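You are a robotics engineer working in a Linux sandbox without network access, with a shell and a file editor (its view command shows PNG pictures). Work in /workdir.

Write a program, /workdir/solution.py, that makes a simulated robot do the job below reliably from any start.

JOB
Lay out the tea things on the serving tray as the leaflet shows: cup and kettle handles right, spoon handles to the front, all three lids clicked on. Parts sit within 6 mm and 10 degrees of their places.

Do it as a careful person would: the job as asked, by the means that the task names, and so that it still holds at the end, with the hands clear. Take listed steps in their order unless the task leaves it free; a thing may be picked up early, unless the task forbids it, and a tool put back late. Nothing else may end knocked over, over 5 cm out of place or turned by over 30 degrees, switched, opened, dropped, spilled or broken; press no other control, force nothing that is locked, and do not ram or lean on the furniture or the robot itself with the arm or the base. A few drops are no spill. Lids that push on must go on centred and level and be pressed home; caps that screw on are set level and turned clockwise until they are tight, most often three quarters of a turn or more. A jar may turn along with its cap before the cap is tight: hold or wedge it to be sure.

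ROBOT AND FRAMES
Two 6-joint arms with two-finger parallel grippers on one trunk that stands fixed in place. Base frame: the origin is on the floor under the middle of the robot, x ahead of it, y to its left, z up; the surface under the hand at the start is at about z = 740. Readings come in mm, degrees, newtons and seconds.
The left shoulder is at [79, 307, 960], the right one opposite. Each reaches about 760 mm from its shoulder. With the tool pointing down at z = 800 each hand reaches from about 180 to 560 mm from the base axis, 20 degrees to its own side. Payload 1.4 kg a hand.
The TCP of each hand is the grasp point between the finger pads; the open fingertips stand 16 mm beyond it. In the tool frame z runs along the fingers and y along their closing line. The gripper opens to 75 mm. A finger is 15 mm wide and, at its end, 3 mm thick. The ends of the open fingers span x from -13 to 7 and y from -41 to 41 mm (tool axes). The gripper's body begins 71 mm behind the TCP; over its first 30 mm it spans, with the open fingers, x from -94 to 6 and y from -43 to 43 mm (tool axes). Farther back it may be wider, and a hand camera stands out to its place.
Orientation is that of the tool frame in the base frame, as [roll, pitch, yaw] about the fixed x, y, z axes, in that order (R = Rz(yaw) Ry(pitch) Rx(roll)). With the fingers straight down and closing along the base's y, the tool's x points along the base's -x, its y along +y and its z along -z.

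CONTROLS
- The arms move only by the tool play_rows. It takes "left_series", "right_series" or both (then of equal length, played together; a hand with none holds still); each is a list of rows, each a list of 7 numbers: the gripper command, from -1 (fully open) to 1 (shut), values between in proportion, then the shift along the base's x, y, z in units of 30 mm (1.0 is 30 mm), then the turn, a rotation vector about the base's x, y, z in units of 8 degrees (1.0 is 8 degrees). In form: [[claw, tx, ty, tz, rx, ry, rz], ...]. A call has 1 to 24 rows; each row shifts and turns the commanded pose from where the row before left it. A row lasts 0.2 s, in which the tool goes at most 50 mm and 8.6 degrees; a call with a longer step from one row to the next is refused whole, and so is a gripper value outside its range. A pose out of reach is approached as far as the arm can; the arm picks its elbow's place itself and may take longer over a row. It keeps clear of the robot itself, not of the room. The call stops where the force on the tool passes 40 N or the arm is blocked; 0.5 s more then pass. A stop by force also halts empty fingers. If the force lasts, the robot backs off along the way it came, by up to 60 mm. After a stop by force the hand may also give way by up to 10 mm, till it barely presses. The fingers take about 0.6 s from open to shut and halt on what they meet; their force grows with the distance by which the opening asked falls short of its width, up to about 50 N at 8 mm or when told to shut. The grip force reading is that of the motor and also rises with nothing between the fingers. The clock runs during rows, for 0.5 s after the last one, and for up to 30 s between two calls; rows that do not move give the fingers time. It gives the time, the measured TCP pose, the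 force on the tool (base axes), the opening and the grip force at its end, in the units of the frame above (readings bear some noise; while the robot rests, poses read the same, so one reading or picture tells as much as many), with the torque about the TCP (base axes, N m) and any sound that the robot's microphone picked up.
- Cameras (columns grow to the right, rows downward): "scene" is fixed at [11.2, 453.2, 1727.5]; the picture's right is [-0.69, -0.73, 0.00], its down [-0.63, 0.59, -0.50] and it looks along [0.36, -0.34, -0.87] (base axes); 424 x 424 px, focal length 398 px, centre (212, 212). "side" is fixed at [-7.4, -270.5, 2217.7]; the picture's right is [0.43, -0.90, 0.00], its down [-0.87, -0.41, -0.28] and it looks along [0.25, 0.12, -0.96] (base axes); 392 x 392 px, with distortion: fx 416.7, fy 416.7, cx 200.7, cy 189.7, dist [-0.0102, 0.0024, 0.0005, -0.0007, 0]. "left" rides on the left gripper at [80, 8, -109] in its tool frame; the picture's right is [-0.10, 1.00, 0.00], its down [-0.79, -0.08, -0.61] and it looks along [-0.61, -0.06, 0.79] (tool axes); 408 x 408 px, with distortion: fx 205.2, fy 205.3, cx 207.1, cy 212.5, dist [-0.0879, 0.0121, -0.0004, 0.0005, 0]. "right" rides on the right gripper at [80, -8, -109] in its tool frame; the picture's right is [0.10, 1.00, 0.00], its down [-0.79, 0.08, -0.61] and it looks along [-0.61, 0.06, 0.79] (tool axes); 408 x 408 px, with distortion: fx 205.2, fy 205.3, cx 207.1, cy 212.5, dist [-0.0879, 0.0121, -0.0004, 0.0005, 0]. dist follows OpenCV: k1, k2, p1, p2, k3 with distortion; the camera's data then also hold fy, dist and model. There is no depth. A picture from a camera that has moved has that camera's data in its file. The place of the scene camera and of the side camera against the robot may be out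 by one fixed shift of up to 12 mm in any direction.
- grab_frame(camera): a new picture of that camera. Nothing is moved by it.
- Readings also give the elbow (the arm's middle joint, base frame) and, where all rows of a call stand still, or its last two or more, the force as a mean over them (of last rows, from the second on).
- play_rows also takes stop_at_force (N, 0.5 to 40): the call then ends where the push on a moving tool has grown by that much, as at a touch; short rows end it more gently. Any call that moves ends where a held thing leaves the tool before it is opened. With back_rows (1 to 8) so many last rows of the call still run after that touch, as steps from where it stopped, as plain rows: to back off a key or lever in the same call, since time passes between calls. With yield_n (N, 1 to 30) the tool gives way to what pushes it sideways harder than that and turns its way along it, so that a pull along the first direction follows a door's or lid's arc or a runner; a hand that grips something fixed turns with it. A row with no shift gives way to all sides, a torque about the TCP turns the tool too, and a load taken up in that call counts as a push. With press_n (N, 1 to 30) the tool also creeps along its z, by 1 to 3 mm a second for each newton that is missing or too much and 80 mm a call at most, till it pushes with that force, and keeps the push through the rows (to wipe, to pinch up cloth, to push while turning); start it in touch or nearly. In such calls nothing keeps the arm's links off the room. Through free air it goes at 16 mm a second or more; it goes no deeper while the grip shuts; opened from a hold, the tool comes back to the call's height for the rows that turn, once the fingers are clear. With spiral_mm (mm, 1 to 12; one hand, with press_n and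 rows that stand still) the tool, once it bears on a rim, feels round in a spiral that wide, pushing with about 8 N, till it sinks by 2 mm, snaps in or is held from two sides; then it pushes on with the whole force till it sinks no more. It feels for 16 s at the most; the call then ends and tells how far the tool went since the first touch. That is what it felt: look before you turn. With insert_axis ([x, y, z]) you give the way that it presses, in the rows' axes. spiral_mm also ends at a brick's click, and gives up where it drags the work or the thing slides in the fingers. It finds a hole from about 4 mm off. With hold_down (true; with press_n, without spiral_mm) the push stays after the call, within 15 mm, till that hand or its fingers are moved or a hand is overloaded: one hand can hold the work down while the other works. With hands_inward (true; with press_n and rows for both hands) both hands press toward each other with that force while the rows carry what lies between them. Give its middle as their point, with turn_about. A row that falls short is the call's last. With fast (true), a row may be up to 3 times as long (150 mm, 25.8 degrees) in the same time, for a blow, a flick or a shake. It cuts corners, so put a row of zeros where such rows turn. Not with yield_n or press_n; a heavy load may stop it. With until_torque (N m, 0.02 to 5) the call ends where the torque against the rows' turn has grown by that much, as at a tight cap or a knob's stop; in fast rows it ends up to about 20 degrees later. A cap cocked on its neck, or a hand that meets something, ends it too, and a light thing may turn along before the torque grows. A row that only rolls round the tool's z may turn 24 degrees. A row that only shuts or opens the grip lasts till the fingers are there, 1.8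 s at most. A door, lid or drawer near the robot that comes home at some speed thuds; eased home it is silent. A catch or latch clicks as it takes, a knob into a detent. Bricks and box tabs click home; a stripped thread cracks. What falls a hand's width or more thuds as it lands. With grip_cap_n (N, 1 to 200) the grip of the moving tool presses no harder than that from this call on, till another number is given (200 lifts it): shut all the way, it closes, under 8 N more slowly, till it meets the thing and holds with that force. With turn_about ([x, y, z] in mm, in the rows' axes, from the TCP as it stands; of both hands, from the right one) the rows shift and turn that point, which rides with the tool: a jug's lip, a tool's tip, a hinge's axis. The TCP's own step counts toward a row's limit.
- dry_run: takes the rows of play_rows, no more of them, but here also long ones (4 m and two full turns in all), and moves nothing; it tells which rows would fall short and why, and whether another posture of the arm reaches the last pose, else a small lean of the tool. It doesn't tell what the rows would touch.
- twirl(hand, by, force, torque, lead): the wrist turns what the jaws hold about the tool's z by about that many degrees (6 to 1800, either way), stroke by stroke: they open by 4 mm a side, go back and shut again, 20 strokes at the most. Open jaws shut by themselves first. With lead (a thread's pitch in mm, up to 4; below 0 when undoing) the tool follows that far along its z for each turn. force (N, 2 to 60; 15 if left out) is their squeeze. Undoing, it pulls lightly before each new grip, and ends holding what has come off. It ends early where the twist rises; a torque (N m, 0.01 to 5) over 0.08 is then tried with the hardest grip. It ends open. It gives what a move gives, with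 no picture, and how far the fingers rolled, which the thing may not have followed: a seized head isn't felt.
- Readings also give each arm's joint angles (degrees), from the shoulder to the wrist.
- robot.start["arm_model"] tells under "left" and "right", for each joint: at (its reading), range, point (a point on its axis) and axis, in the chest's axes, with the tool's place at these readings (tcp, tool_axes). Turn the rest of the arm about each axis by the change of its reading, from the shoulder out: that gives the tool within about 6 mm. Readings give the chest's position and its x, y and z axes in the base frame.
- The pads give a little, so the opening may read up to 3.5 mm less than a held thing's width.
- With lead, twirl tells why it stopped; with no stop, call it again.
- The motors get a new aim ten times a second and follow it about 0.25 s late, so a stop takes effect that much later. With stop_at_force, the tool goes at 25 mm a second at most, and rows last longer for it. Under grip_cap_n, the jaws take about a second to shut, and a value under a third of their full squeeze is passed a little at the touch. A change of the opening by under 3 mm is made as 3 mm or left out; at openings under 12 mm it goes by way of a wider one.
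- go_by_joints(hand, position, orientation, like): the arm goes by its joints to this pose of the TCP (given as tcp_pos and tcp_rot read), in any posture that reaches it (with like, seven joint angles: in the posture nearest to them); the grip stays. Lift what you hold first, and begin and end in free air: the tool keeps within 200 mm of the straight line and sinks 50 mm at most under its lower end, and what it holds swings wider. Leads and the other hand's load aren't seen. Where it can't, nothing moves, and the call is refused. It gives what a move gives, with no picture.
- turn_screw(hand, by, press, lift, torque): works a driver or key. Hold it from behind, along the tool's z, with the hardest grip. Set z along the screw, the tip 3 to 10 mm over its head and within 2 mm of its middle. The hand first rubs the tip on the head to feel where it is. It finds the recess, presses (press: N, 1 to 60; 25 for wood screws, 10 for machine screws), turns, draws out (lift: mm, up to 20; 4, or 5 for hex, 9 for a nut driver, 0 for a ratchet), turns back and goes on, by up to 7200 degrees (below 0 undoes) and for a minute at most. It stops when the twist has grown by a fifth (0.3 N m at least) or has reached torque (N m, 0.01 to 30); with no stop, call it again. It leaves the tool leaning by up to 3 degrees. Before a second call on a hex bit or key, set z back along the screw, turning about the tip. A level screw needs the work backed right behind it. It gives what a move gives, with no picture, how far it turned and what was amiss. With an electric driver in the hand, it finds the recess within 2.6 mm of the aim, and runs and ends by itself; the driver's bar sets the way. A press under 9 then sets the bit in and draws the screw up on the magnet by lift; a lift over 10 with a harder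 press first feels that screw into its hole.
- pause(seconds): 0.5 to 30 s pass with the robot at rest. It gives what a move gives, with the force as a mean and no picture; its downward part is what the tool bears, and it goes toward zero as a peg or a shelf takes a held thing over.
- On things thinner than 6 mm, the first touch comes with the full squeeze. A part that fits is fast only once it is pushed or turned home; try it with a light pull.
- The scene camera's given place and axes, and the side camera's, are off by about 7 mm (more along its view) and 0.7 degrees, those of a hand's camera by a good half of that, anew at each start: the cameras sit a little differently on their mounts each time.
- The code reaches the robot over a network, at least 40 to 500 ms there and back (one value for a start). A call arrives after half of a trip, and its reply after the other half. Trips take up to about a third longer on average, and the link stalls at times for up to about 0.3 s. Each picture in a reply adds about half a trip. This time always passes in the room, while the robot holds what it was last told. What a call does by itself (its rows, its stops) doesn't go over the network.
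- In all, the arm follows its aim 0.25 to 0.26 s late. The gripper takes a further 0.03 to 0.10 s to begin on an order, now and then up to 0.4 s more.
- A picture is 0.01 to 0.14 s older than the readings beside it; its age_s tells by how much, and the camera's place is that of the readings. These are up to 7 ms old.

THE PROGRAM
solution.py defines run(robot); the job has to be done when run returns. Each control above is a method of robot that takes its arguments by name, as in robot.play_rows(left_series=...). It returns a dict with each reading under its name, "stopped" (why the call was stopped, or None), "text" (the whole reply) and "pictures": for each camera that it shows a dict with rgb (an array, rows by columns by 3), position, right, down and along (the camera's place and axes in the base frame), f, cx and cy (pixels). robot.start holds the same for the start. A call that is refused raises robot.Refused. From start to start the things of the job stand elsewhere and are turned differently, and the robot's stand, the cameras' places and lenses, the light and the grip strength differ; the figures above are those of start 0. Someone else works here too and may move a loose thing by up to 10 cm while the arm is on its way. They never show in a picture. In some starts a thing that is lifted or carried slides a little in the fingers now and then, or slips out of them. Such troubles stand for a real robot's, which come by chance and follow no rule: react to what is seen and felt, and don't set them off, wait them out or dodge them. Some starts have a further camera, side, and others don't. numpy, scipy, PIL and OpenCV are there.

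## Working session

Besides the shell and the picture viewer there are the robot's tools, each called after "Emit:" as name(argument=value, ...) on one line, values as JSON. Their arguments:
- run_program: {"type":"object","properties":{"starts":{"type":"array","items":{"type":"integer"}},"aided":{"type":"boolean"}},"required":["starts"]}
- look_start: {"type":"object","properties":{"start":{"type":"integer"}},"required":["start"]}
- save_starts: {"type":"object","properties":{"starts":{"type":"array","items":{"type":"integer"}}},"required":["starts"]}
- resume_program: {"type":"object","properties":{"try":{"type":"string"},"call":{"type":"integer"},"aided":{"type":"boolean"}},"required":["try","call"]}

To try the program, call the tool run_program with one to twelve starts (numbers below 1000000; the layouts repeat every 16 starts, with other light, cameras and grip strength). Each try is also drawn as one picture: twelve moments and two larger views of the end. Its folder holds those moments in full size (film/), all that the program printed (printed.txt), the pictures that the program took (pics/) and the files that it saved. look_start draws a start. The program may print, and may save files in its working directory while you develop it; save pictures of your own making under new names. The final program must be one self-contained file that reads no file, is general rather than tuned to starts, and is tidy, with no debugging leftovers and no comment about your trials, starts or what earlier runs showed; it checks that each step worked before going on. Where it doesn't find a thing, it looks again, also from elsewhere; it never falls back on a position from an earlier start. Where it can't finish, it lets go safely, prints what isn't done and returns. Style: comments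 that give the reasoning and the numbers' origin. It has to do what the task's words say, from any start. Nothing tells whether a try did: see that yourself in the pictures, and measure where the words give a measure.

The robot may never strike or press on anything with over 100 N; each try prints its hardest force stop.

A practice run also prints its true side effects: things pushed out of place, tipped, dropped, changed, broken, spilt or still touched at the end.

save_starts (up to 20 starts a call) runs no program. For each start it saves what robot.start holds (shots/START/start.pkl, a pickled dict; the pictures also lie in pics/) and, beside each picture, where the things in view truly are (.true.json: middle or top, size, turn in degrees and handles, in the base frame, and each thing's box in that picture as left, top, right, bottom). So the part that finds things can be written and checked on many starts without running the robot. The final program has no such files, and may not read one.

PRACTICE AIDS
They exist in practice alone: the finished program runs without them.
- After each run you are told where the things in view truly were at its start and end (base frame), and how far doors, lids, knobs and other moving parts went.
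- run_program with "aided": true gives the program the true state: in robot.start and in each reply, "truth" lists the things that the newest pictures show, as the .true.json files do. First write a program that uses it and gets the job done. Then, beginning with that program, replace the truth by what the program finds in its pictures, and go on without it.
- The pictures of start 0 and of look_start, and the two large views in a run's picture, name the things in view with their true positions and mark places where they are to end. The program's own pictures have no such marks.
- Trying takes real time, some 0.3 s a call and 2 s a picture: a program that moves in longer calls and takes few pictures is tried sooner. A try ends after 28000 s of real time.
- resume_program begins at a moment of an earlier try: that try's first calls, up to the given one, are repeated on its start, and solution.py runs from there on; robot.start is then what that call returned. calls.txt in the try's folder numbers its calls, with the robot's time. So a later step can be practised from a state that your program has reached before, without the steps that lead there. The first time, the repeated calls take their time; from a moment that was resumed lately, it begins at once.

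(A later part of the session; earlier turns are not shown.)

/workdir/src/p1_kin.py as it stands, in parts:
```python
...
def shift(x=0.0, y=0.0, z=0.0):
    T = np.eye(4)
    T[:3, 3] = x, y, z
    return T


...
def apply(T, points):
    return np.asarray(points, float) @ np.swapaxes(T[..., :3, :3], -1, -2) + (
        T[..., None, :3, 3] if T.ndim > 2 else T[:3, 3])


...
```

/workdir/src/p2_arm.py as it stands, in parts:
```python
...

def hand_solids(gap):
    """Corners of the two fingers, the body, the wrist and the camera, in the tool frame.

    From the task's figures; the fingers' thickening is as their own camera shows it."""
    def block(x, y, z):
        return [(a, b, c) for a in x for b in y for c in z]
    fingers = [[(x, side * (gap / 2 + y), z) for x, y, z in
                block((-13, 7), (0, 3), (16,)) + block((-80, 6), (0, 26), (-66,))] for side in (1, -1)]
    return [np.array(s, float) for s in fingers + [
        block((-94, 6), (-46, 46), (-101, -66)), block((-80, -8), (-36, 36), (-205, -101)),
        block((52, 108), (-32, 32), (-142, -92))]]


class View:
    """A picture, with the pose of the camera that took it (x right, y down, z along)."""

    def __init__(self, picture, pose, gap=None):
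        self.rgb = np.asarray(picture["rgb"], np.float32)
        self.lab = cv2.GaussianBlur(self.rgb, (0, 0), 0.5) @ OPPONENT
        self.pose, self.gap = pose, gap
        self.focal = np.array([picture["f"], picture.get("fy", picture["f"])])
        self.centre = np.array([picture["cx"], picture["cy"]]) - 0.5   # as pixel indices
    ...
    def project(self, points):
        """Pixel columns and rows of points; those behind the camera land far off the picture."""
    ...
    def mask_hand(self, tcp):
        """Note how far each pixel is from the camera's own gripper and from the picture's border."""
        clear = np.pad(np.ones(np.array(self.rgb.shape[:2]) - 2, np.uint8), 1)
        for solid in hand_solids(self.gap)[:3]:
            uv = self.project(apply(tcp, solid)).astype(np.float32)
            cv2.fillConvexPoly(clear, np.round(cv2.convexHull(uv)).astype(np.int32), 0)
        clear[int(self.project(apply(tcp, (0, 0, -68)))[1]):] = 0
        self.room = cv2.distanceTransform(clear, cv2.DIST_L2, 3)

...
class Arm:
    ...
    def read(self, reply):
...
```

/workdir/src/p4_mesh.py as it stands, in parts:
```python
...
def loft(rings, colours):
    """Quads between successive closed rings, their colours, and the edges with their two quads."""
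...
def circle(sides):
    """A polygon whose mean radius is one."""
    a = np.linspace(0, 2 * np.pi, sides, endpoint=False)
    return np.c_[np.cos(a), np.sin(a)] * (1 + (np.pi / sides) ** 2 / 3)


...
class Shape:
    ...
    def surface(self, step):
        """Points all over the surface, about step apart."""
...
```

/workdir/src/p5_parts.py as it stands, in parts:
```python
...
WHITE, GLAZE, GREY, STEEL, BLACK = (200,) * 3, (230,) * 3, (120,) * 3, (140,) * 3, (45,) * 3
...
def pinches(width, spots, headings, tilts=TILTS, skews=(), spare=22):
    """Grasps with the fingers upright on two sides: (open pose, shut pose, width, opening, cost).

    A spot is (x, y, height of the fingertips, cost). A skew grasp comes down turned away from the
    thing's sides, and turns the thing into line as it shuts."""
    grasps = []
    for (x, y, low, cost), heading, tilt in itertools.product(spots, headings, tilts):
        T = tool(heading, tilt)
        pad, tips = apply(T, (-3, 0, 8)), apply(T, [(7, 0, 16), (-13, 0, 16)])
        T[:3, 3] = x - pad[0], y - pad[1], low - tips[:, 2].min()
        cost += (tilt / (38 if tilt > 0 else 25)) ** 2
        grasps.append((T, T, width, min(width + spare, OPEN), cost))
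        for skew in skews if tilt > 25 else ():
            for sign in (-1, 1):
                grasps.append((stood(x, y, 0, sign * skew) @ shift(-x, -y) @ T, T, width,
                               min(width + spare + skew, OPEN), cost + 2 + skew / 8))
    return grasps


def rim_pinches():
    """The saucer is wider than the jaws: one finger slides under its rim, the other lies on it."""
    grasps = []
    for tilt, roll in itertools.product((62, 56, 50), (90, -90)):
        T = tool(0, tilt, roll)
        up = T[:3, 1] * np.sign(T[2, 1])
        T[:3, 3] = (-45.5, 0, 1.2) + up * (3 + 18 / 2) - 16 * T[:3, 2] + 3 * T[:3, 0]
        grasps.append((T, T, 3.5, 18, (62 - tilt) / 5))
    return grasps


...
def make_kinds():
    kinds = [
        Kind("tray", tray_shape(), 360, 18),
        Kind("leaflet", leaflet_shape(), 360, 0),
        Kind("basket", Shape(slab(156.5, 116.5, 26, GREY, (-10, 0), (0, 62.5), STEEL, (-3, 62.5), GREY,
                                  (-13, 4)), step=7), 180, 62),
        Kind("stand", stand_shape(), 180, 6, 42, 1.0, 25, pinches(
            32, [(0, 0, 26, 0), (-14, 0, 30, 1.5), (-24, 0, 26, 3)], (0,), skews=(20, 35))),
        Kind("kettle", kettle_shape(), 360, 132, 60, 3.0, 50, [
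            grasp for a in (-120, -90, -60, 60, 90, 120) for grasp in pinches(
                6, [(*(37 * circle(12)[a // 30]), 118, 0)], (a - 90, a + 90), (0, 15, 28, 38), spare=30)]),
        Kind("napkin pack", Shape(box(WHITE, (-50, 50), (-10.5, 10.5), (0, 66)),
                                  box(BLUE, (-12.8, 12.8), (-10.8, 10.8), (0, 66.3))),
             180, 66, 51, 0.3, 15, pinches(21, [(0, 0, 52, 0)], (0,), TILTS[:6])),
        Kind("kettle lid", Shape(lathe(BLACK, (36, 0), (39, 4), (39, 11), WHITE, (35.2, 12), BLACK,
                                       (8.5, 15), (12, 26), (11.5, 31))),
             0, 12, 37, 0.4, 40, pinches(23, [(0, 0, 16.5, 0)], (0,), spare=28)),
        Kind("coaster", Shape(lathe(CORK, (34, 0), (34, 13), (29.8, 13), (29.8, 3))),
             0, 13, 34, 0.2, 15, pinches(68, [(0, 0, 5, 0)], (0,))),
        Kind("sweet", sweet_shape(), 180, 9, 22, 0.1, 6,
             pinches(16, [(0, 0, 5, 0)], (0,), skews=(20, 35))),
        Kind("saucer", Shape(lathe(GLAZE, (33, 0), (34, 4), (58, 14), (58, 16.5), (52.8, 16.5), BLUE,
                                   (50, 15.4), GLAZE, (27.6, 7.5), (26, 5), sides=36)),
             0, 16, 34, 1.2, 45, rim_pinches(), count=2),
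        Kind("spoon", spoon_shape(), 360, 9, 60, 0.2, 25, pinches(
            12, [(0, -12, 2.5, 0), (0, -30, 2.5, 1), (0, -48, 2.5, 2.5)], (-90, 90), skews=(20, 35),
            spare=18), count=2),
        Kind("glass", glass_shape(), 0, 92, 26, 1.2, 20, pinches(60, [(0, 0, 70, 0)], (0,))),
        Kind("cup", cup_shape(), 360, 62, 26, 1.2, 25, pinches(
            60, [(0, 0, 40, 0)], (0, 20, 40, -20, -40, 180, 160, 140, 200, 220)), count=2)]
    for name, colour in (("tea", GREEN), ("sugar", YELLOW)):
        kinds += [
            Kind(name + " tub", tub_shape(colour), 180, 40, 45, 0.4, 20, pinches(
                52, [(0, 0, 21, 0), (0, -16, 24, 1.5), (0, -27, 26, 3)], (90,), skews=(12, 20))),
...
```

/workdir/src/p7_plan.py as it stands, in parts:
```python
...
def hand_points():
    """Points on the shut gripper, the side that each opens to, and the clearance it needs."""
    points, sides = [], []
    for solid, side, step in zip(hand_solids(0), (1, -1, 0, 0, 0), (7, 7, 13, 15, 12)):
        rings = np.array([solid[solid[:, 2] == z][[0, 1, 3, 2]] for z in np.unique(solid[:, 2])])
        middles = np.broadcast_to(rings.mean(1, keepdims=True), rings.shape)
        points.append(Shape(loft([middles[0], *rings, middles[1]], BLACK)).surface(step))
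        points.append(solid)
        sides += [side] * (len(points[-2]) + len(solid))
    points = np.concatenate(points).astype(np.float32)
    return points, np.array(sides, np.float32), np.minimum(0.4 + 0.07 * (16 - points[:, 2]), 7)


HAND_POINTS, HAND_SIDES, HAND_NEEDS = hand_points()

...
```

```bash
cd /workdir && cat src/p8_job.py lib.py ex5.py t41.py t42.py t39.py
```

```text
# ----------------------------------------------------------------------------------------------
# The job
# ----------------------------------------------------------------------------------------------


# The leaflet's steps 2 to 6, in its order. For each place: what goes there, what that rests on, the
# height of its foot on that, and the height of the edge that it has to be lowered past.
PLAN = {
    "stand": ("stand", "tray", TRAY_FLOOR, RIB_TOP),
    "tea": ("tea tub", "tray", TRAY_FLOOR, RIB_TOP),
    "sugar": ("sugar tub", "tray", TRAY_FLOOR, RIB_TOP),
    "kettle": ("kettle", "tray", TRAY_FLOOR, RIB_TOP),
    "sugar pack": ("sugar pack", "sugar", 2.5, 40),
    "tea pack": ("tea pack", "tea", 2.5, 40),
    "napkins": ("napkin pack", "stand", 6.6, 56),
    "sugar lid": ("sugar lid", "sugar", 32.5, 40),
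    "tea lid": ("tea lid", "tea", 32.5, 40),
    "kettle lid": ("kettle lid", "kettle", 125, 132),
    "left saucer": ("saucer", "tray", TRAY_FLOOR, RIB_TOP),
    "right saucer": ("saucer", "tray", TRAY_FLOOR, RIB_TOP),
    "coaster": ("coaster", "tray", TRAY_FLOOR, RIB_TOP),
    "sweet": ("sweet", "tray", TRAY_FLOOR, RIB_TOP),
    "left spoon": ("spoon", "tray", TRAY_FLOOR, RIB_TOP),
    "right spoon": ("spoon", "tray", TRAY_FLOOR, RIB_TOP),
    "glass": ("glass", "coaster", 3, 13),
    "left cup": ("cup", "left saucer", 5, 9),
    "right cup": ("cup", "right saucer", 5, 9),
}
# The plainest things first: each that is found rules out a spot for the rest.
SEARCH_ORDER = ("basket", "kettle", "napkin pack", "glass", "saucer", "cup", "coaster", "kettle lid",
                "tea lid", "sugar lid", "tea pack", "sugar pack", "tea tub", "sugar tub", "stand",
                "sweet", "spoon")
# Where each arm looks round, from the tray's middle.
ROUNDS = {"left": [(230, 40), (230, 200), (150, 380), (40, 460), (-30, 380)],
          "right": [(-90, -520), (-90, -340), (60, -330), (60, -520), (220, -550), (350, -500),
                    (370, -320), (220, -350), (230, -150), (230, 0)]}
HOVER = 45.0             # the hand looks from this far above a grasp
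RELEASE = 9.0            # the jaws open this much beyond a thing to let it go


class Move:
    """One carry: an arm, its grasp in the thing's frame, and the thing's turn at its aim."""

    def __init__(self, arm, kind, grasp, side, spin, stage):
        self.arm, self.spin, self.stage = arm, spin, stage
        self.open, self.shut = kind.opens[grasp, side], kind.shuts[grasp, side]
        self.width, self.opening = kind.widths[grasp], kind.openings[grasp]


class Job:
    def __init__(self, robot):
        self.robot = robot
        self.arms = {hand: Arm(robot, hand) for hand in HANDS}
        self.kinds = make_kinds()
        # Only where to look first: the tray lies before the robot, its front toward it.
        self.tray = Thing(self.kinds["tray"], stood(335, 50, TABLE, -90))
        self.things = []
        self.surveyed = False
        self.out = None          # the arm that is away from its rest

    def terrain(self, *without):
        def unknown(x, y):
            local = apply(inv(self.tray.pose), np.stack([x, y, x], -1))
            return (abs(local[..., :2]) > (230, 165)).any(-1) | (self.tray not in self.things)
        return Terrain([t for t in self.things if t not in without], None if self.surveyed else unknown)

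    def travel(self, arm, goal, terrain, gap=OPEN, carried=None, rest=3):
        if self.out not in (arm, None):
            self.park(self.out, terrain)
        self.out = arm
        arm.sync()
        legs = route(arm, terrain, goal, max(gap, arm.gap), carried)
        if carried is None:
            arm.follow(*legs, speed=75, rest=rest, claw=1 - 2 * gap / OPEN)
        else:
            arm.follow(*legs, speed=40, rest=rest)

    def park(self, arm, terrain):
        side = np.sign(BASE[arm.hand][1])
        self.out = None
        self.travel(arm, shift(300, side * 440, 1010) @ tool(side * 30, 18), terrain, rest=0)
        self.out = None

    # -- getting to know the arms and the table

    def calibrate(self):
        """Let each camera see the tray's outlines from postures as unlike as possible."""
        sightings = []
        self.park(self.arms["left"], self.terrain())
        for arm in self.arms.values():
            tried = []
            while sum(s[0] is arm for s in sightings) < 12 and len(tried) < 20:
                terrain, known = self.terrain(), any(s[0] is arm for s in sightings)
                aside = (70 * np.cos(2.4 * len(tried)), 40 * np.sin(2.4 * len(tried)), 0)
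                poses, q, steep = viewpoints(arm, terrain, apply(self.tray.pose, aside),
                                             (200, 260, 330) if known else (330,))
                if known:
                    choice = norm((q[:, None] - tried) * (2, 2, 1.5, 1, 1.3, 0.6)).min(1).argmax()
                else:
                    choice = (steep - abs(q[:, 5]) / 500).argmax()
                tried.append(q[choice])
                self.travel(arm, poses[choice], terrain)
                view = arm.look()
                seen = camera_from_tray(view, self.tray.pose, *(
                    (30, 6) if known else (60, 9) if sightings else (160, 24)))
                if seen is None:
                    continue
                if not sightings:
                    T = view.pose @ inv(seen[0])
                    self.tray.pose = stood(*T[:2, 3], TABLE, yaw_of(T))
                    self.things.append(self.tray)
                sightings.append((arm, view.state, *seen))
                self.tray.pose, _ = calibrate(sightings, self.tray.pose)

    def look_round(self, arm, targets, distances):
        """A picture of each target, from as steeply above as the arm can."""
        terrain, views = self.terrain(), []
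        for target in targets:
            poses, q, steep = viewpoints(arm, terrain, np.array([*target, TABLE]), distances)
            if len(q):
                self.travel(arm, poses[(steep - norm(q - arm.q) / 1200).argmax()], terrain)
                views.append(arm.look())
        return views

    def ground(self, xy):
        """The height of what a thing would stand on there."""
        for thing in self.things:
            if thing.kind.name in ("tray", "basket") and thing.covers(np.array([*xy, TABLE])):
                return TABLE + (TRAY_FLOOR if thing is self.tray else 4)
        return TABLE

    def find_leaflet(self, views):
        """It stands square to the table, some 300 mm behind the tray's middle."""
        kind, (x, y) = self.kinds["leaflet"], self.tray.pose[:2, 3]
        near = best_views(views, np.array([x + 340, y, TABLE + 60]))
        fits = [fit([(kind.shape, stood(x + dx, y + dy, TABLE, -90))], near, [], (20, 20, 1, 0.2, 0.2, 2),
                    window=window((18, 3), (21, 3), None, None, None, (3, 1.5)))
                for dx in (285, 320) for dy in range(-90, 151, 30)]
        self.things.append(Thing(kind, max(fits, key=lambda entry: entry[1])[0]))

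    def find_missing(self, views):
        for name in SEARCH_ORDER:
            kind = self.kinds[name]
            missing = kind.count - sum(thing.kind is kind for thing in self.things)
            if missing:
                taken = [thing for thing in self.things if thing.kind.name != "basket"]
                found = find(kind, views, (500, 0), (360, 700), self.ground, self.things, taken)
                self.things += [thing for score, thing in found[:missing] if score > 0.17]

    def survey(self):
        views = []
        for hand in ("left", "right"):
            views += self.look_round(self.arms[hand], self.tray.pose[:2, 3] + ROUNDS[hand],
                                     (300, 350, 400, 460))
        self.find_leaflet(views)
        self.find_missing(views)
        self.surveyed = True

    # -- planning

    def at(self, place):
        return self.tray if place == "tray" else next(t for t in self.things if t.place == place)

    def goal(self, place):
        """The pose that the leaflet gives the thing of this place."""
        name, host, foot, _ = PLAN[place]
        if host == "tray":
            return self.tray.pose @ shift(*{**RINGS, **FRAMES}[place][:2], foot)
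        T = self.at(host).pose @ shift(z=foot)
        return stood(*T[:3, 3], yaw_of(self.tray.pose)) if name == "cup" else T

    def stagings(self, kind, terrain):
        """Poses, well spread, in which a thing can stand for a while on bare table or tray."""
        right = min(t.pose[1, 3] for t in self.things)
        spots = np.array(list(itertools.product(range(230, 620, 12), np.arange(
            right + 20, self.tray.pose[1, 3] + 200, 12))))
        ground = np.array([self.ground(xy) for xy in spots])
        points, poses = kind.shape.surface(12), []
        for yaw in np.arange(0, kind.period or 1, 30) + yaw_of(self.tray.pose):
            placed = np.c_[spots, ground][:, None] + apply(turn(2, yaw), points)
            near = terrain.near[terrain.cells(placed)]
            # The foot needs 5 mm of flat ground around it; more room is the better.
            clear = (near < np.maximum(ground[:, None] + 1, placed[..., 2] - 4)[..., None]).all(1)
            room = clear.sum(1) * clear[:, 2]
            while room.max() > 0:
                k = room.argmax()
                poses.append(stood(*spots[k], ground[k], yaw))
                room[norm(spots - spots[k]) < (110 if kind.period else 60)] = 0
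        return poses

    def choose(self, thing, goal):
        """The first carry of the easiest way to the goal: directly, or with rests for a new grasp."""
        kind, terrain, arms = thing.kind, self.terrain(thing), list(self.arms.values())
        plain = ~kind.skew

        def costs(pose, grasps, gaps, some):
            table = np.full((2, *grasps.shape[:2]), np.inf)
            table[:, some] = [rate(arm, terrain, pose @ grasps[some], gaps[some, None], kind.entry)
                              for arm in arms]
            return table + kind.costs[:, None] / 2

        def as_skew(table):
            # A skew grasp ends like the plain one that it is listed after.
            return table[:, np.maximum.accumulate(np.arange(len(plain)) * plain)]

        start = costs(thing.pose, kind.opens, kind.openings, np.ones_like(plain))
        start = np.where(kind.skew[:, None], start + kind.costs[:, None] / 2, start)
        ends = [as_skew(costs(goal, kind.shuts, kind.widths + RELEASE, plain))]
        stages, onward = [None], np.zeros(1)
        if (start.min(2) + ends[0].min(2)).min() > 6:
            stages += self.stagings(kind, terrain)
            ends += [as_skew(costs(pose, kind.opens, kind.openings, plain)) for pose in stages[1:]]
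            least = np.array([table.min(2).ravel() for table in ends])
            hops = np.array([(row + least).min(1) for row in least]) + 3
            onward = hops[:, 0]
            onward[0] = 0
            onward = np.minimum(onward, (hops + onward).min(1))
        total = start.min(2) + np.array(ends).min(3) + onward[:, None, None]
        if not np.isfinite(total.min()):
            return None
        k, hand, grasp = np.unravel_index(total.argmin(), total.shape)
        side = start[hand, grasp].argmin()
        move = Move(arms[hand], kind, grasp, side,
                    kind.turns[ends[k][hand, grasp].argmin()] @ inv(kind.turns[side]), stages[k])
        move.cost = total.min()
        return move
import pickle,sys,numpy as np,cv2
def load(run):
    return pickle.load(open(f'/workdir/runs/{run}/log.pkl','rb'))
def sheet(ims,path,cols=4,s=1.0,labels=None):
    ims=[cv2.resize(np.ascontiguousarray(np.clip(i,0,255).astype(np.uint8)[...,::-1]),None,fx=s,fy=s,interpolation=cv2.INTER_CUBIC if s>1 else cv2.INTER_AREA) for i in ims]
    h=max(i.shape[0] for i in ims);w=max(i.shape[1] for i in ims)
    rows=-(-len(ims)//cols);out=np.zeros((rows*h,cols*w,3),np.uint8)
    for k,i in enumerate(ims):
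        if labels is not None: cv2.putText(i,str(labels[k]),(3,14),0,.5,(0,0,255),1)
        out[k//cols*h:k//cols*h+i.shape[0],k%cols*w:k%cols*w+i.shape[1]]=i
    cv2.imwrite(path,out)
import glob
for _f in sorted(glob.glob('/workdir/src/p[1-8]_*.py')): exec(compile(open(_f).read(),_f,'exec'))
def views(d,tags=('tour',)):
    out=[]
    for i,l in enumerate(d['log']):
        if l['tag'] in tags:
            v=View(dict(l['pic'],rgb=l['rgb']),l['pose'],l['gap']);v.i=i;v.hand=l['h'];v.state=l['state'];a=Arm.__new__(Arm);a.hand=l['h'];a.errors=d['errors'][l['h']];v.pose=a.true_from(v.state)@a.mount();v.tcp=a.true_from(v.state);v.mask_hand(v.tcp);out.append(v)
    return out
def virt(v,c,half=60,n=400,up=(0,0,1)):
    """virtual pinhole aimed at c"""
    c=np.asarray(c,float);z=unit(c-v.eye);x=unit(np.cross(z,up));y=np.cross(z,x)
    P=np.eye(4);P[:3,:3]=np.c_[x,y,z];P[:3,3]=v.eye
    f=n/2/half*norm(c-v.eye)
    u,w=np.meshgrid(np.arange(n)-n/2+.5,np.arange(n)-n/2+.5)
    pts=v.eye+(u[...,None]*x+w[...,None]*y)/f*200+z*200
    uv=v.project(pts).astype(np.float32)
    im=cv2.remap(v.rgb,uv,None,cv2.INTER_CUBIC)
    return View(dict(rgb=im,f=f,cx=n/2,cy=n/2),P)
def draw(v,im,pts,col=(255,0,0),closed=False):
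    uv=v.project(np.asarray(pts,float));cv2.polylines(im,[np.round(uv*16).astype(np.int32)],closed,col,1,cv2.LINE_AA,4)
def dots(v,im,pts,col=(255,0,0),r=1):
    for p in v.project(np.asarray(pts,float)).reshape(-1,2): cv2.circle(im,tuple(np.round(p*16).astype(int).tolist()),int(r*16),col,-1,cv2.LINE_AA,4)
def best(V,c,n=4,maxd=330):
    c=np.asarray(c,float);o=[]
    for v in V:
        uv=v.project(c);d=norm(c-v.eye)
        if 70<uv[0]<340 and 50<uv[1]<165 and d<maxd and (c-v.eye)@v.pose[:3,2]>0: o.append((d,v))
    return [v for d,v in sorted(o,key=lambda t:t[0])[:n]]
def bright(im,g=None):
    g=g or 235/np.percentile(im,99)
    return np.ascontiguousarray((np.clip(im*g/255,0,1)**.8*255).astype(np.uint8))
def truth(d,name,key='truth'):
    return [t for t in d[key] if name in t['name']]

def overlay(v,shape,pose,others=(),half=None,n=300,g=1.3):
    c=apply(pose,shape.middle);w=virt(v,c,half or shape.radius*1.1,n);im=bright(w.rgb,g)
    i,p,nn,st=outline(shape,pose,v,list(others));dots(w,im,p,(255,0,0),.7);return im

class Fake:
    """kinematic stand-in for the robot"""
    class Refused(Exception): pass
    def __init__(s,n=0):
        s.start=pickle.load(open(f'/workdir/shots/{n}/start.pkl','rb'));s.r=dict(s.start);s.r['stopped']=None;s.r['t']=0
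        s.T={h:Arm(s,h).reading for h in HANDS}
    def _set(s,h,T):
        s.T[h]=T;q=inverse(h,T);s.r[h+'_joint angles']=np.insert(q*SENSE[h]+STRAIGHT,2,0);s.r[h+'_tcp_pos']=T[:3,3];s.r[h+'_tcp_rot']=Rotation.from_matrix(T[:3,:3]).as_euler('xyz',True);return dict(s.r)
    def go_by_joints(s,hand,position,orientation):
        T=shift(*position);T[:3,:3]=Rotation.from_euler('xyz',orientation,True).as_matrix();return s._set(hand,T)
    def play_rows(s,fast=False,**k):
        h='left' if 'left_series' in k else 'right';T=s.T[h].copy()
        for r in k[h+'_series']:
            r=np.array(r);assert norm(r[1:4])*30<=(150 if fast else 50) and norm(r[4:])*8<=(25.8 if fast else 8.6)
            T[:3,3]+=r[1:4]*30;T[:3,:3]=nudge([0,0,0,*r[4:]*8])[:3,:3]@T[:3,:3];s.r['t']+=.2
        s.r['t']+=.8
        return s._set(h,T)
    def grab_frame(s,camera):
        p=dict(s.start['pictures'][camera]);C=s.T[camera]@mount_of(camera);p.update(position=C[:3,3],right=C[:3,0],down=C[:3,1],along=C[:3,2]);return dict(pictures={camera:p})

import json,time
def survey_data(n):
    r=glob.glob(f'/workdir/runs/01[012]_start{n}')[0].split('/')[-1];d=load(r);return d,views(d,('survey',))
NAMES={'kettle':'kettle','glass':'glass','napkin pack':'napkin pack','coaster':'coaster','stand':'napkin stand','saucer':'saucer','cup':'cup','spoon':'spoon','tea tub':'tea tub','sugar tub':'sugar tub','tea pack':'bag pack','sugar pack':'sachet','tray':'tray'}
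def true_poses(T):
    out={}
    for k,s in NAMES.items():
        for t in T:
            if s in t['name']:
                P=stood(t['centre'][0],t['centre'][1],t['foot_top_z'][0],t['yaw'])
                if k=='kettle': P=P@shift(-22.5)
                if k=='cup': P=P@shift(-13.3)
                out.setdefault(k,[]).append(P)
    return out
def offline_job(n):
    d,V=survey_data(n);job=Job(Fake(n))
    for h in HANDS: job.arms[h].errors=d['errors'][h]
    job.tray.pose=d['tray'];job.things=[job.tray]
    return job,d,V
def describe(G):
    z=G[:3,2];return f"tilt {np.degrees(np.arccos(-z[2]))*(1 if G[2,0]<=0 else -1):.0f} at {np.round(G[:3,3]).astype(int).tolist()}"
def why(job,thing,pose,grasps,gaps,top=3):
    ter=job.terrain(thing);k=thing.kind;out=[]
    for arm in job.arms.values():
        P=(pose@grasps).reshape(-1,4,4);g=np.broadcast_to(gaps[:,None],grasps.shape[:2]).ravel()
        q=arm.solve(P);ab=arm.solve(shift(z=45)@P@shift(z=-k.entry));ok=within_reach(q)&(leeway(ab)>2)
        s=f'{arm.hand[0]}: reach {within_reach(q).sum()}/{ok.sum()}/{len(P)}'
        if ok.any():
            I=np.flatnonzero(ok);T=P[I];pts=apply(T,HAND_POINTS)+HAND_SIDES[:,None]*(T[:,:3,1]*g[I,None]/2)[:,None]
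            sl=ter.clearance(pts)-HAND_NEEDS;r=ter.room(arm,q[I],g[I])[0]
            for i in np.argsort(-r)[:top]:
                j=sl[i].argmin();s+=f'\n    f{I[i]//grasps.shape[1]} {describe(T[i])} room {r[i]:.1f} hand {sl[i,j]:.1f} pt {np.round(HAND_POINTS[j]).astype(int).tolist()} w {np.round(pts[i,j]).astype(int).tolist()} q {np.round(q[I[i]]).astype(int).tolist()}'
        else:
            i=leeway(q).argmax();s+=f' best q {np.round(q[i]).tolist()} {describe(P[i])}'
        out.append(s)
    return '\n  '.join(out)
def job_at(n,upto):
    job,d,V=offline_job(n);job.things=[Thing(job.kinds[a],P) for a,P in pickle.load(open(f'v/things{n}.pkl','rb'))];job.tray=job.things[0];job.surveyed=True
    for place,(name,host,foot,mouth) in PLAN.items():
        c=[t for t in job.things if t.kind.name==name and not t.place]
        if place==upto: return job,c,job.goal(place)
        c[0].pose=job.goal(place);c[0].place=place

import pickle,time
def pack_view(v,tag): return dict(tag=tag,h=v.arm.hand,rgb=v.rgb.astype(np.uint8),pose=v.pose,state=v.state,gap=v.gap,pic=dict(f=v.focal[0],fy=v.focal[1],cx=v.centre[0]+.5,cy=v.centre[1]+.5,dist=v.dist))
def run(robot):
    job=Job(robot);t=time.process_time();job.calibrate();print('cal',job.arms['left'].reply['t'],time.process_time()-t)
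    x,y=job.tray.pose[:2,3];log=[]
    T={'left':[(x+230,y+40),(x+230,y+200),(x+150,y+380),(x+40,y+460),(x-30,y+380)],'right':[(x-90,y-520),(x-90,y-340),(x+60,y-330),(x+60,y-520),(x+220,y-550),(x+350,y-500),(x+370,y-320),(x+220,y-350),(x+230,y-150),(x+230,y)]}
    for h in ('left','right'): log+=[pack_view(v,'survey') for v in job.look_round(job.arms[h],T[h],(300,350,400,460))]
    print(len(log),time.process_time()-t)
    pickle.dump(dict(log=log,errors={h:job.arms[h].errors for h in HANDS},tray=job.tray.pose,truth=robot.start.get('truth')),open('log.pkl','wb'))
from lib import *
for n in map(int,sys.argv[1:]):
    job,d,V=offline_job(n);job.things=[Thing(job.kinds[a],P) for a,P in pickle.load(open(f'v/things{n}.pkl','rb'))];job.tray=job.things[0];job.surveyed=True
    t0=time.time();o=f'{n}: '
    for place,(name,host,foot,mouth) in PLAN.items():
        c=[t for t in job.things if t.kind.name==name and not t.place]
        if not c: o+=f'{place} MISSING|';continue
        try: goal=job.goal(place)
        except StopIteration: continue
        G=shift(z=16)@goal if 'pack' in place else goal
        ms=[(job.choose(t,G),t) for t in c];ms=[m for m in ms if m[0]]
        o+=place.replace('left ','L').replace('right ','R').replace('sugar','s').replace('tea','t').replace('kettle','k')
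        th=c[0]
        if not ms: o+=' NONE!!'
        else:
            m,th=min(ms,key=lambda m:m[0].cost);o+=f' {m.cost:.0f}'
            for hop in range(4):
                if m is None: o+=' LOST!!';break
                z=m.open[:3,2];o+=f"{m.arm.hand[0]}{np.degrees(np.arccos(-z[2]))*(1 if m.open[2,0]<=0 else -1):.0f}"+('s' if abs(m.open-m.shut).max()>0 else '')
                if m.stage is None: break
                th.pose=m.stage@m.spin;o+=f'>{np.round(m.stage[:2,3]).astype(int).tolist()}'.replace(' ','');m=job.choose(th,G)
        th.pose=goal;th.place=place;o+='|'
    print(o,f'{time.time()-t0:.0f}s')
from lib import *
for a in sys.argv[1:]:
    n,place=a.split(':');job,c,goal=job_at(int(n),place);th=c[0];k=th.kind
    print(a,np.round(th.pose[:2,3]),round(float(yaw_of(th.pose))),'\n PICK',why(job,th,th.pose,k.opens,k.openings,2),'\n PUT',why(job,th,goal,k.shuts,k.widths+RELEASE,2))
from lib import *
for n in map(int,sys.argv[1:]):
    job,d,V=offline_job(n);t=time.time();job.find_leaflet(V);job.find_missing(V);TP=true_poses(d['truth']);o=''
    for th in job.things:
        if th.kind.name in TP:
            Q=min(TP[th.kind.name],key=lambda Q:norm(th.pose[:2,3]-Q[:2,3]));e=norm(th.pose[:2,3]-Q[:2,3]);a=wrap(yaw_of(th.pose)-yaw_of(Q),th.kind.period) if th.kind.period else 0
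            if e>20 or abs(a)>5: o+=f' {th.kind.name}(!!{e:.0f},{a:.0f})'
    print(n,len(job.things),f'{time.time()-t:.0f}s',o)
    pickle.dump([(t.kind.name,t.pose) for t in job.things],open(f'v/things{n}.pkl','wb'))
```

View /workdir/start0/pics/000_scene.png

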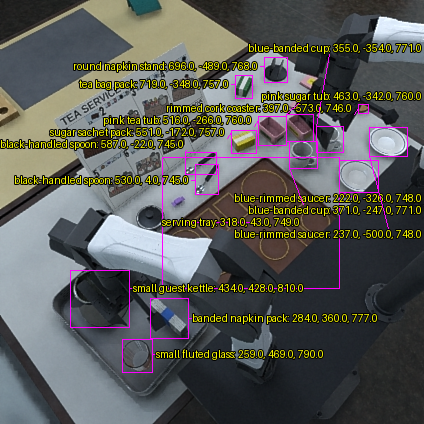

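```bash
cd /workdir && ls -t v | head -20; ls runs | tail -8; cat t45.py; cat t44.py
```

```text
a.png
o1.txt
o2.txt
things15.pkl
things7.pkl
things6.pkl
things14.pkl
things5.pkl
things13.pkl
things4.pkl
things12.pkl
things3.pkl
things11.pkl
things2.pkl
things10.pkl
things9.pkl
things1.pkl
things0.pkl
things8.pkl
c.png
012_start10
012_start11
012_start12
012_start13
012_start14
012_start15
012_start9
013_start3
from lib import *
d=load('013_start3');V=views(d,('hand',));ims=[];lab=[]
def rect(v,f,xr,zr,s=3):
    G=d['log'][v.i]['other'];X,Z=np.meshgrid(np.arange(*xr,1/s),np.arange(zr[1],zr[0],-1/s))
    P=f(X,Z);im=bright(sample(v.rgb,v.project(apply(G,P.reshape(-1,3)).reshape(P.shape))),2.2)
    for x in range(xr[0],xr[1],20):
        cv2.line(im,((x-xr[0])*s,0),((x-xr[0])*s,2000),(255,0,0) if x else (0,160,0),1);cv2.putText(im,str(x),((x-xr[0])*s+2,12),0,.4,(0,0,255))
    for z in range(zr[0],zr[1],20):
        cv2.line(im,(0,(zr[1]-z)*s),(2000,(zr[1]-z)*s),(255,0,0) if z else (0,160,0),1);cv2.putText(im,str(z),(2,(zr[1]-z)*s-2),0,.4,(0,0,255))
    print(v.i,np.round(apply(inv(G),v.eye)));return im
ims=[rect(V[3],lambda X,Z:np.stack([X,0*X,Z],-1),(-120,120),(-200,40)),rect(V[5],lambda X,Z:np.stack([X,0*X,Z],-1),(-120,120),(-200,40)),
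 rect(V[0],lambda X,Z:np.stack([X,0*X-37.5*np.sign(apply(inv(d['log'][0]['other']),V[0].eye)[1]),Z],-1),(-120,120),(-200,40)),rect(V[10],lambda X,Z:np.stack([0*X-44,X,Z],-1),(-120,120),(-200,40))]
sheet(ims,'v/a.png',2,1)
from lib import *
d=load('013_start3');V=views(d,('hand',));ims=[];lab=[]
for v in V:
    l=d['log'][v.i];G=l['other'];w=virt(v,apply(G,(-15,0,-60)),125,480,up=G[:3,2]);im=bright(w.rgb,2.2)
    for s in hand_solids(l['ogap']):
        uv=w.project(apply(G,s)).astype(np.float32);cv2.polylines(im,[np.round(cv2.convexHull(uv)*16).astype(np.int32)],True,(255,0,0),1,cv2.LINE_AA,4)
    if v.i in(0,1,2,3,5,6,8,10,15): ims.append(im);lab.append(v.i)
sheet(ims,'v/a.png',3,1,lab)
```

View /workdir/v/a.png

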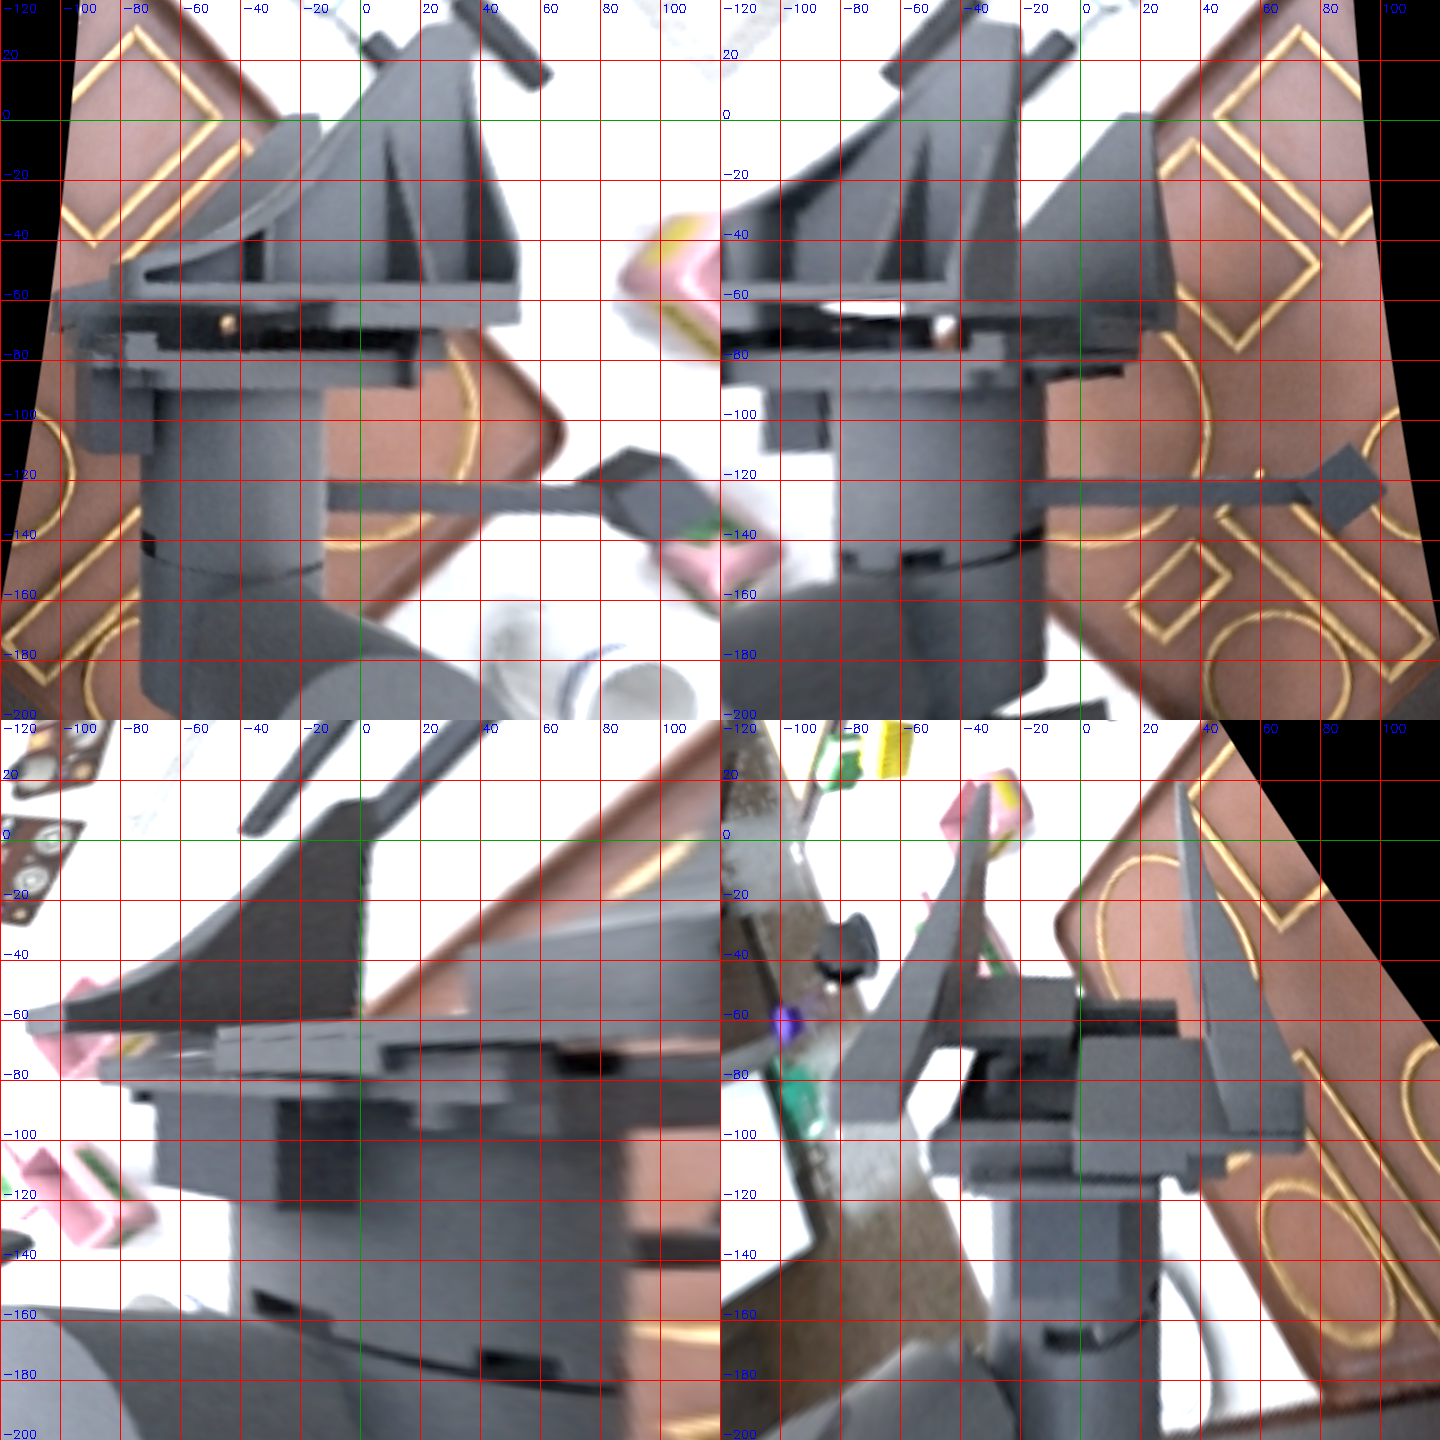

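```bash
cd /workdir && python3 - <<'E'
import re
s=open('src/p2_arm.py').read()
a=s.index('def hand_solids');b=s.index('class View')
s=s[:a]+'''def hand_solids(gap):
    """The two fingers, the body, the wrist, its motor, the camera and its rod, in the tool frame.

    Each is a stack of rectangles. The task's figures are filled in from pictures that one hand
    took of the other."""
    def stack(*levels):
        return np.array([[(x0, y0, z), (x1, y0, z), (x1, y1, z), (x0, y1, z)]
                         for z, x0, x1, y0, y1 in levels], float)

    def block(z, x, half):
        return stack(*[(level, *x, -half, half) for level in z])

    finger = stack((16, -11.5, 5.5, 0, 3), (0, -24, 6, 0, 7), (-20, -44, 6, 0, 13),
                   (-40, -68, 6, 0, 19), (-54, -94, 6, 0, 23), (-64, -94, 6, 0, 25)) + (0, gap / 2, 0)
    return [finger, finger * (1, -1, 1), block((-64, -89), (-94, 6), 43),
            block((-89, -195), (-72, -16), 28), block((-89, -115), (-94, -70), 16),
            block((-108, -137), (72, 103), 21), block((-119, -129), (-15, 72), 10)]


'''+s[b:]
s=s.replace("uv = self.project(apply(tcp, solid)).astype(np.float32)","uv = self.project(apply(tcp, solid.reshape(-1, 3))).astype(np.float32)")
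open('src/p2_arm.py','w').write(s)
s=open('src/p7_plan.py').read()
a=s.index('    points, sides = [], []');b=s.index('HAND_POINTS, HAND_SIDES')
s=s[:a]+'''    points, sides = [], []
    for k, rings in enumerate(hand_solids(0)):
        middles = np.broadcast_to(rings.mean(1, keepdims=True), rings.shape)
        skin = Shape(loft([middles[0], *rings, middles[-1]], BLACK)).surface(8 if k < 2 else 14)
        points.append(np.r_[skin, rings.reshape(-1, 3)])
        sides += [(1, -1)[k] if k < 2 else 0] * len(points[-1])
    points = np.concatenate(points).astype(np.float32)
    return points, np.array(sides, np.float32), np.minimum(0.4 + 0.035 * (16 - points[:, 2]), 4.5)


'''+s[b:]
open('src/p7_plan.py','w').write(s)
s=open('src/p5_parts.py').read()
s=s.replace("apply(T, [(7, 0, 16), (-13, 0, 16)])","apply(T, [(5.5, 0, 16), (-11.5, 0, 16)])")
s=s.replace('''grasp for a in (-120, -90, -60, 60, 90, 120) for grasp in pinches(
                6, [(*(37 * circle(12)[a // 30]), 118, 0)], (a - 90, a + 90), (0, 15, 28, 38), spare=30)]),''','''grasp for a in (-135, -120, -105, -90, -75, -60, -45, 45, 60, 75, 90, 105, 120, 135)
            for grasp in pinches(6, [(*(39 * circle(24)[a // 15]), 118, 0)], (a - 90, a + 90),
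                                 (0, 15, 28, 38), spare=24)]),''')
s=s.replace("pinches(68, [(0, 0, 5, 0)], (0,))","pinches(68, [(0, 0, 6.5, 0)], (0,))")
s=s.replace("pinches(16, [(0, 0, 5, 0)], (0,), skews=(20, 35))","pinches(16, [(0, 0, 6.5, 0)], (0,), skews=(20, 35))")
s=s.replace("12, [(0, -12, 2.5, 0), (0, -30, 2.5, 1), (0, -48, 2.5, 2.5)]","12, [(0, -12, 3.5, 0), (0, -30, 3.5, 1), (0, -48, 3.5, 2.5)]")
s=s.replace("itertools.product((62, 56, 50), (90, -90))","itertools.product((62, 56, 50, 44, 38), (90, -90))")
open('src/p5_parts.py','w').write(s)
s=open('t41.py').read()
s=s.replace("G=shift(z=16)@goal if 'pack' in place else goal","G=shift(z=16)@goal if 'pack' in place else shift(z=3)@goal if 'spoon' in place else goal")
open('t41.py','w').write(s)
E
python3 -c "
from lib import *
print(len(HAND_POINTS))"
export OMP_NUM_THREADS=1; (python3 t41.py 0 1 2 3 4 5 6 7 > v/o1.txt 2>&1 &  python3 t41.py 8 9 10 11 12 13 14 15 > v/o2.txt 2>&1; wait); cat v/o1.txt v/o2.txt
```

```text
958
0: stand 10r52s|t 2r28|s 1r15|k 2l28|s pack 4r46|t pack 9r52>[326,160]l15|napkins 1l0|s lid NONE!!|t lid 6r38|k lid 2l28|Lsaucer 16r44>[554,208]l38|Rsaucer NONE!!|coaster 2r-20|sweet 2l0|Lspoon 7l28>[338,199]l-20|Rspoon 12r46>[494,-233]r0|glass 2l15|Lcup 2r28|Rcup 2r0| 7s
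1: stand 12r52s|t 2r28|s 1r15|k 2l28|s pack 8r46|t pack 3r38|napkins 1l0|s lid NONE!!|t lid 9r46|k lid 2l28|Lsaucer 4r62|Rsaucer NONE!!|coaster 2r-20|sweet 3l15|Lspoon 7r0>[230,-356]r-20|Rspoon 12r46>[482,-248]r-20|glass 2l28|Lcup 2r15|Rcup 2r38| 6s
2: stand 7r46|t 4r28|s 2r15|k 2l28|s pack 5r52|t pack 3r38|napkins 1l0|s lid NONE!!|t lid 9r46|k lid 2l28|Lsaucer 3r62|Rsaucer 6l44|coaster 1r0|sweet 4l28|Lspoon 7r28>[326,-327]r0|Rspoon 16r46s>[326,-327]r0|glass 1l0|Lcup 2r28|Rcup 2r0| 5s
3: stand 3r46|t 2r28|s 3r15|k 2l28|s pack 10r52>[314,162]l0|t pack NONE!!|napkins 1l0|s lid NONE!!|t lid 11r15>[554,-402]r38|k lid 2l28|Lsaucer 11r56>[554,-102]l56|Rsaucer NONE!!|coaster 2r-20|sweet 2l15|Lspoon 3l-20|Rspoon 13l46>[506,144]l-20|glass 2l15|Lcup 2r15|Rcup 2r28| 6s
4: stand 3r46|t 2r28|s 1r15|k 2l28|s pack 4r46|t pack 2r38|napkins 1l0|s lid NONE!!|t lid 10r15>[434,-556]r38|k lid 2l28|Lsaucer 4r56|Rsaucer NONE!!|coaster 1r0|sweet 11r28s|Lspoon 9l38>[350,209]l-20|Rspoon 11r38>[518,-343]r0|glass 1l15|Lcup 2r28|Rcup 2r15| 5s
5: stand 10r52s|t 2r28|s 1r15|k 2l28|s pack 9r38>[326,147]l0|t pack 2r28|napkins 1l0|s lid NONE!!|t lid 11r15>[506,-513]r38|k lid 2l28|Lsaucer 12r50>[566,171]l50|Rsaucer NONE!!|coaster 2r-20|sweet 7l28>[230,-257]r15|Lspoon 5r15|Rspoon 12r46>[518,-185]r0|glass 1l15|Lcup 1r15|Rcup 1r0| 6s
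6: stand 12r52s|t 6r28|s 2r28|k 2l28|s pack 5r52|t pack 5r46|napkins 1l0|s lid NONE!!|t lid 11r28>[590,-513]r38|k lid 2l38|Lsaucer 3r62|Rsaucer 5r50|coaster 1r0|sweet 22l52s>[230,-349]r0|Lspoon 13r38s>[290,-253]r0|Rspoon 14r46s>[290,-253]r0|glass 1l15|Lcup 2r28|Rcup 1r0| 4s
7: stand 12r52s|t 2r28|s NONE!!|k 2l28|s pack 4r38|t pack 3r46|napkins 1l0|s lid NONE!!|t lid 11r15>[518,-473]r38|k lid 2l38|Lsaucer 3r62|Rsaucer 6l50|coaster 1r0|sweet 9l28s|Lspoon 7r28>[314,-279]r0|Rspoon 16r46s>[554,-351]r0|glass 1l15|Lcup 2r28|Rcup 3r46| 5s
8: stand 17r57s|t 6r28s|s 1r15|k 2l28|s pack 3r0|t pack 2r38|napkins 1l0|s lid NONE!!|t lid 11r15>[530,-458]r38|k lid 2l28|Lsaucer 7r50|Rsaucer NONE!!|coaster 2r0|sweet 4l28|Lspoon 6r0|Rspoon 12r38>[506,-406]r0|glass 2l15|Lcup 1r15|Rcup 1r0| 6s
9: stand 5r52|t 4r38|s 2r28|k 2l28|s pack 4r46|t pack 3r46|napkins 1l0|s lid NONE!!|t lid 11r15>[302,-496]r38|k lid 2l28|Lsaucer 3r62|Rsaucer NONE!!|coaster 1r0|sweet 12l28s>[230,-223]r0|Lspoon 10l46>[554,209]l0|Rspoon 16l46s>[554,209]l0|glass 1l0|Lcup 2r38|Rcup 1r0| 7s
10: stand 4r52|t 1r15|s NONE!!|k 2l28|s pack 10r46>[302,-563]r0|t pack 1r15|napkins 1l0|s lid NONE!!|t lid 11r15>[518,-443]r38|k lid 2l28|Lsaucer 15r50>[530,181]l38|Rsaucer NONE!!|coaster 2r-20|sweet 3l28|Lspoon 6r0>[230,-437]r-20|Rspoon 16r38s>[230,-437]r-20|glass 2l28|Lcup 2r-20|Rcup 1r0| 7s
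11: stand 11r46s|t NONE!!|s 1r15|k 2l28|s pack 4r46|t pack 3r38|napkins 1l0|s lid NONE!!|t lid 6r38|k lid 2l28|Lsaucer 5r56|Rsaucer NONE!!|coaster 1r0|sweet 3l0|Lspoon 7l28>[530,135]l-20|Rspoon 10r-20>[230,-345]r0|glass 1l15|Lcup 2r28|Rcup 2r0| 6s
12: stand NONE!!|tea MISSING|s 3r28|k 2l15|s pack 5r52|napkins 1l0|s lid NONE!!|k lid 2l28|Lsaucer 3r62|Rsaucer 4r56|coaster 1r0|sweet NONE!!|Lspoon 12r38>[326,-188]r0>[266,-140]l0|Rspoon 12l38s>[326,-188]r0|glass 1l15|Lcup 2r38|Rcup 1r0| 6s
13: stand 5r52|t 2r38|s 1r15|k 2l28|s pack 8r15>[338,44]l28|t pack 2r28|napkins 1l0|s lid NONE!!|t lid 6r38|k lid 2l28|Lsaucer 4r56|Rsaucer NONE!!|coaster 1r0|sweet 3l15|Lspoon 8l38>[350,202]l-20|Rspoon 15r38s>[530,-338]r0|glass 1l0|Lcup 2r28|Rcup 1r15| 5s
14: stand 2r38|t 1r15|s 1r15|k 2l28|s pack 3r0|t pack 2r28|napkins 1l0|s lid NONE!!|t lid 8r38|k lid 2l28|Lsaucer 13r56>[530,167]l44|Rsaucer NONE!!|coaster 2r-20|sweet 2r28|Lspoon 4l-20|Rspoon 10r15>[230,-379]r-20|glass 2l15|Lcup 3r-20|Rcup 2r0| 5s
15: stand 11r52s|t 2r28|s 1r15|k 2l28|s pack 4r0|t pack 8r46>[314,143]l0|napkins 1l0|s lid NONE!!|t lid 6r38|k lid 2l28|Lsaucer 7l44|Rsaucer NONE!!|coaster 1r0|sweet 4l38|Lspoon 8r28>[230,-351]r-20|Rspoon 12r46>[494,-255]r0|glass 1l15|Lcup 1r15|Rcup 2r28| 6s
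```

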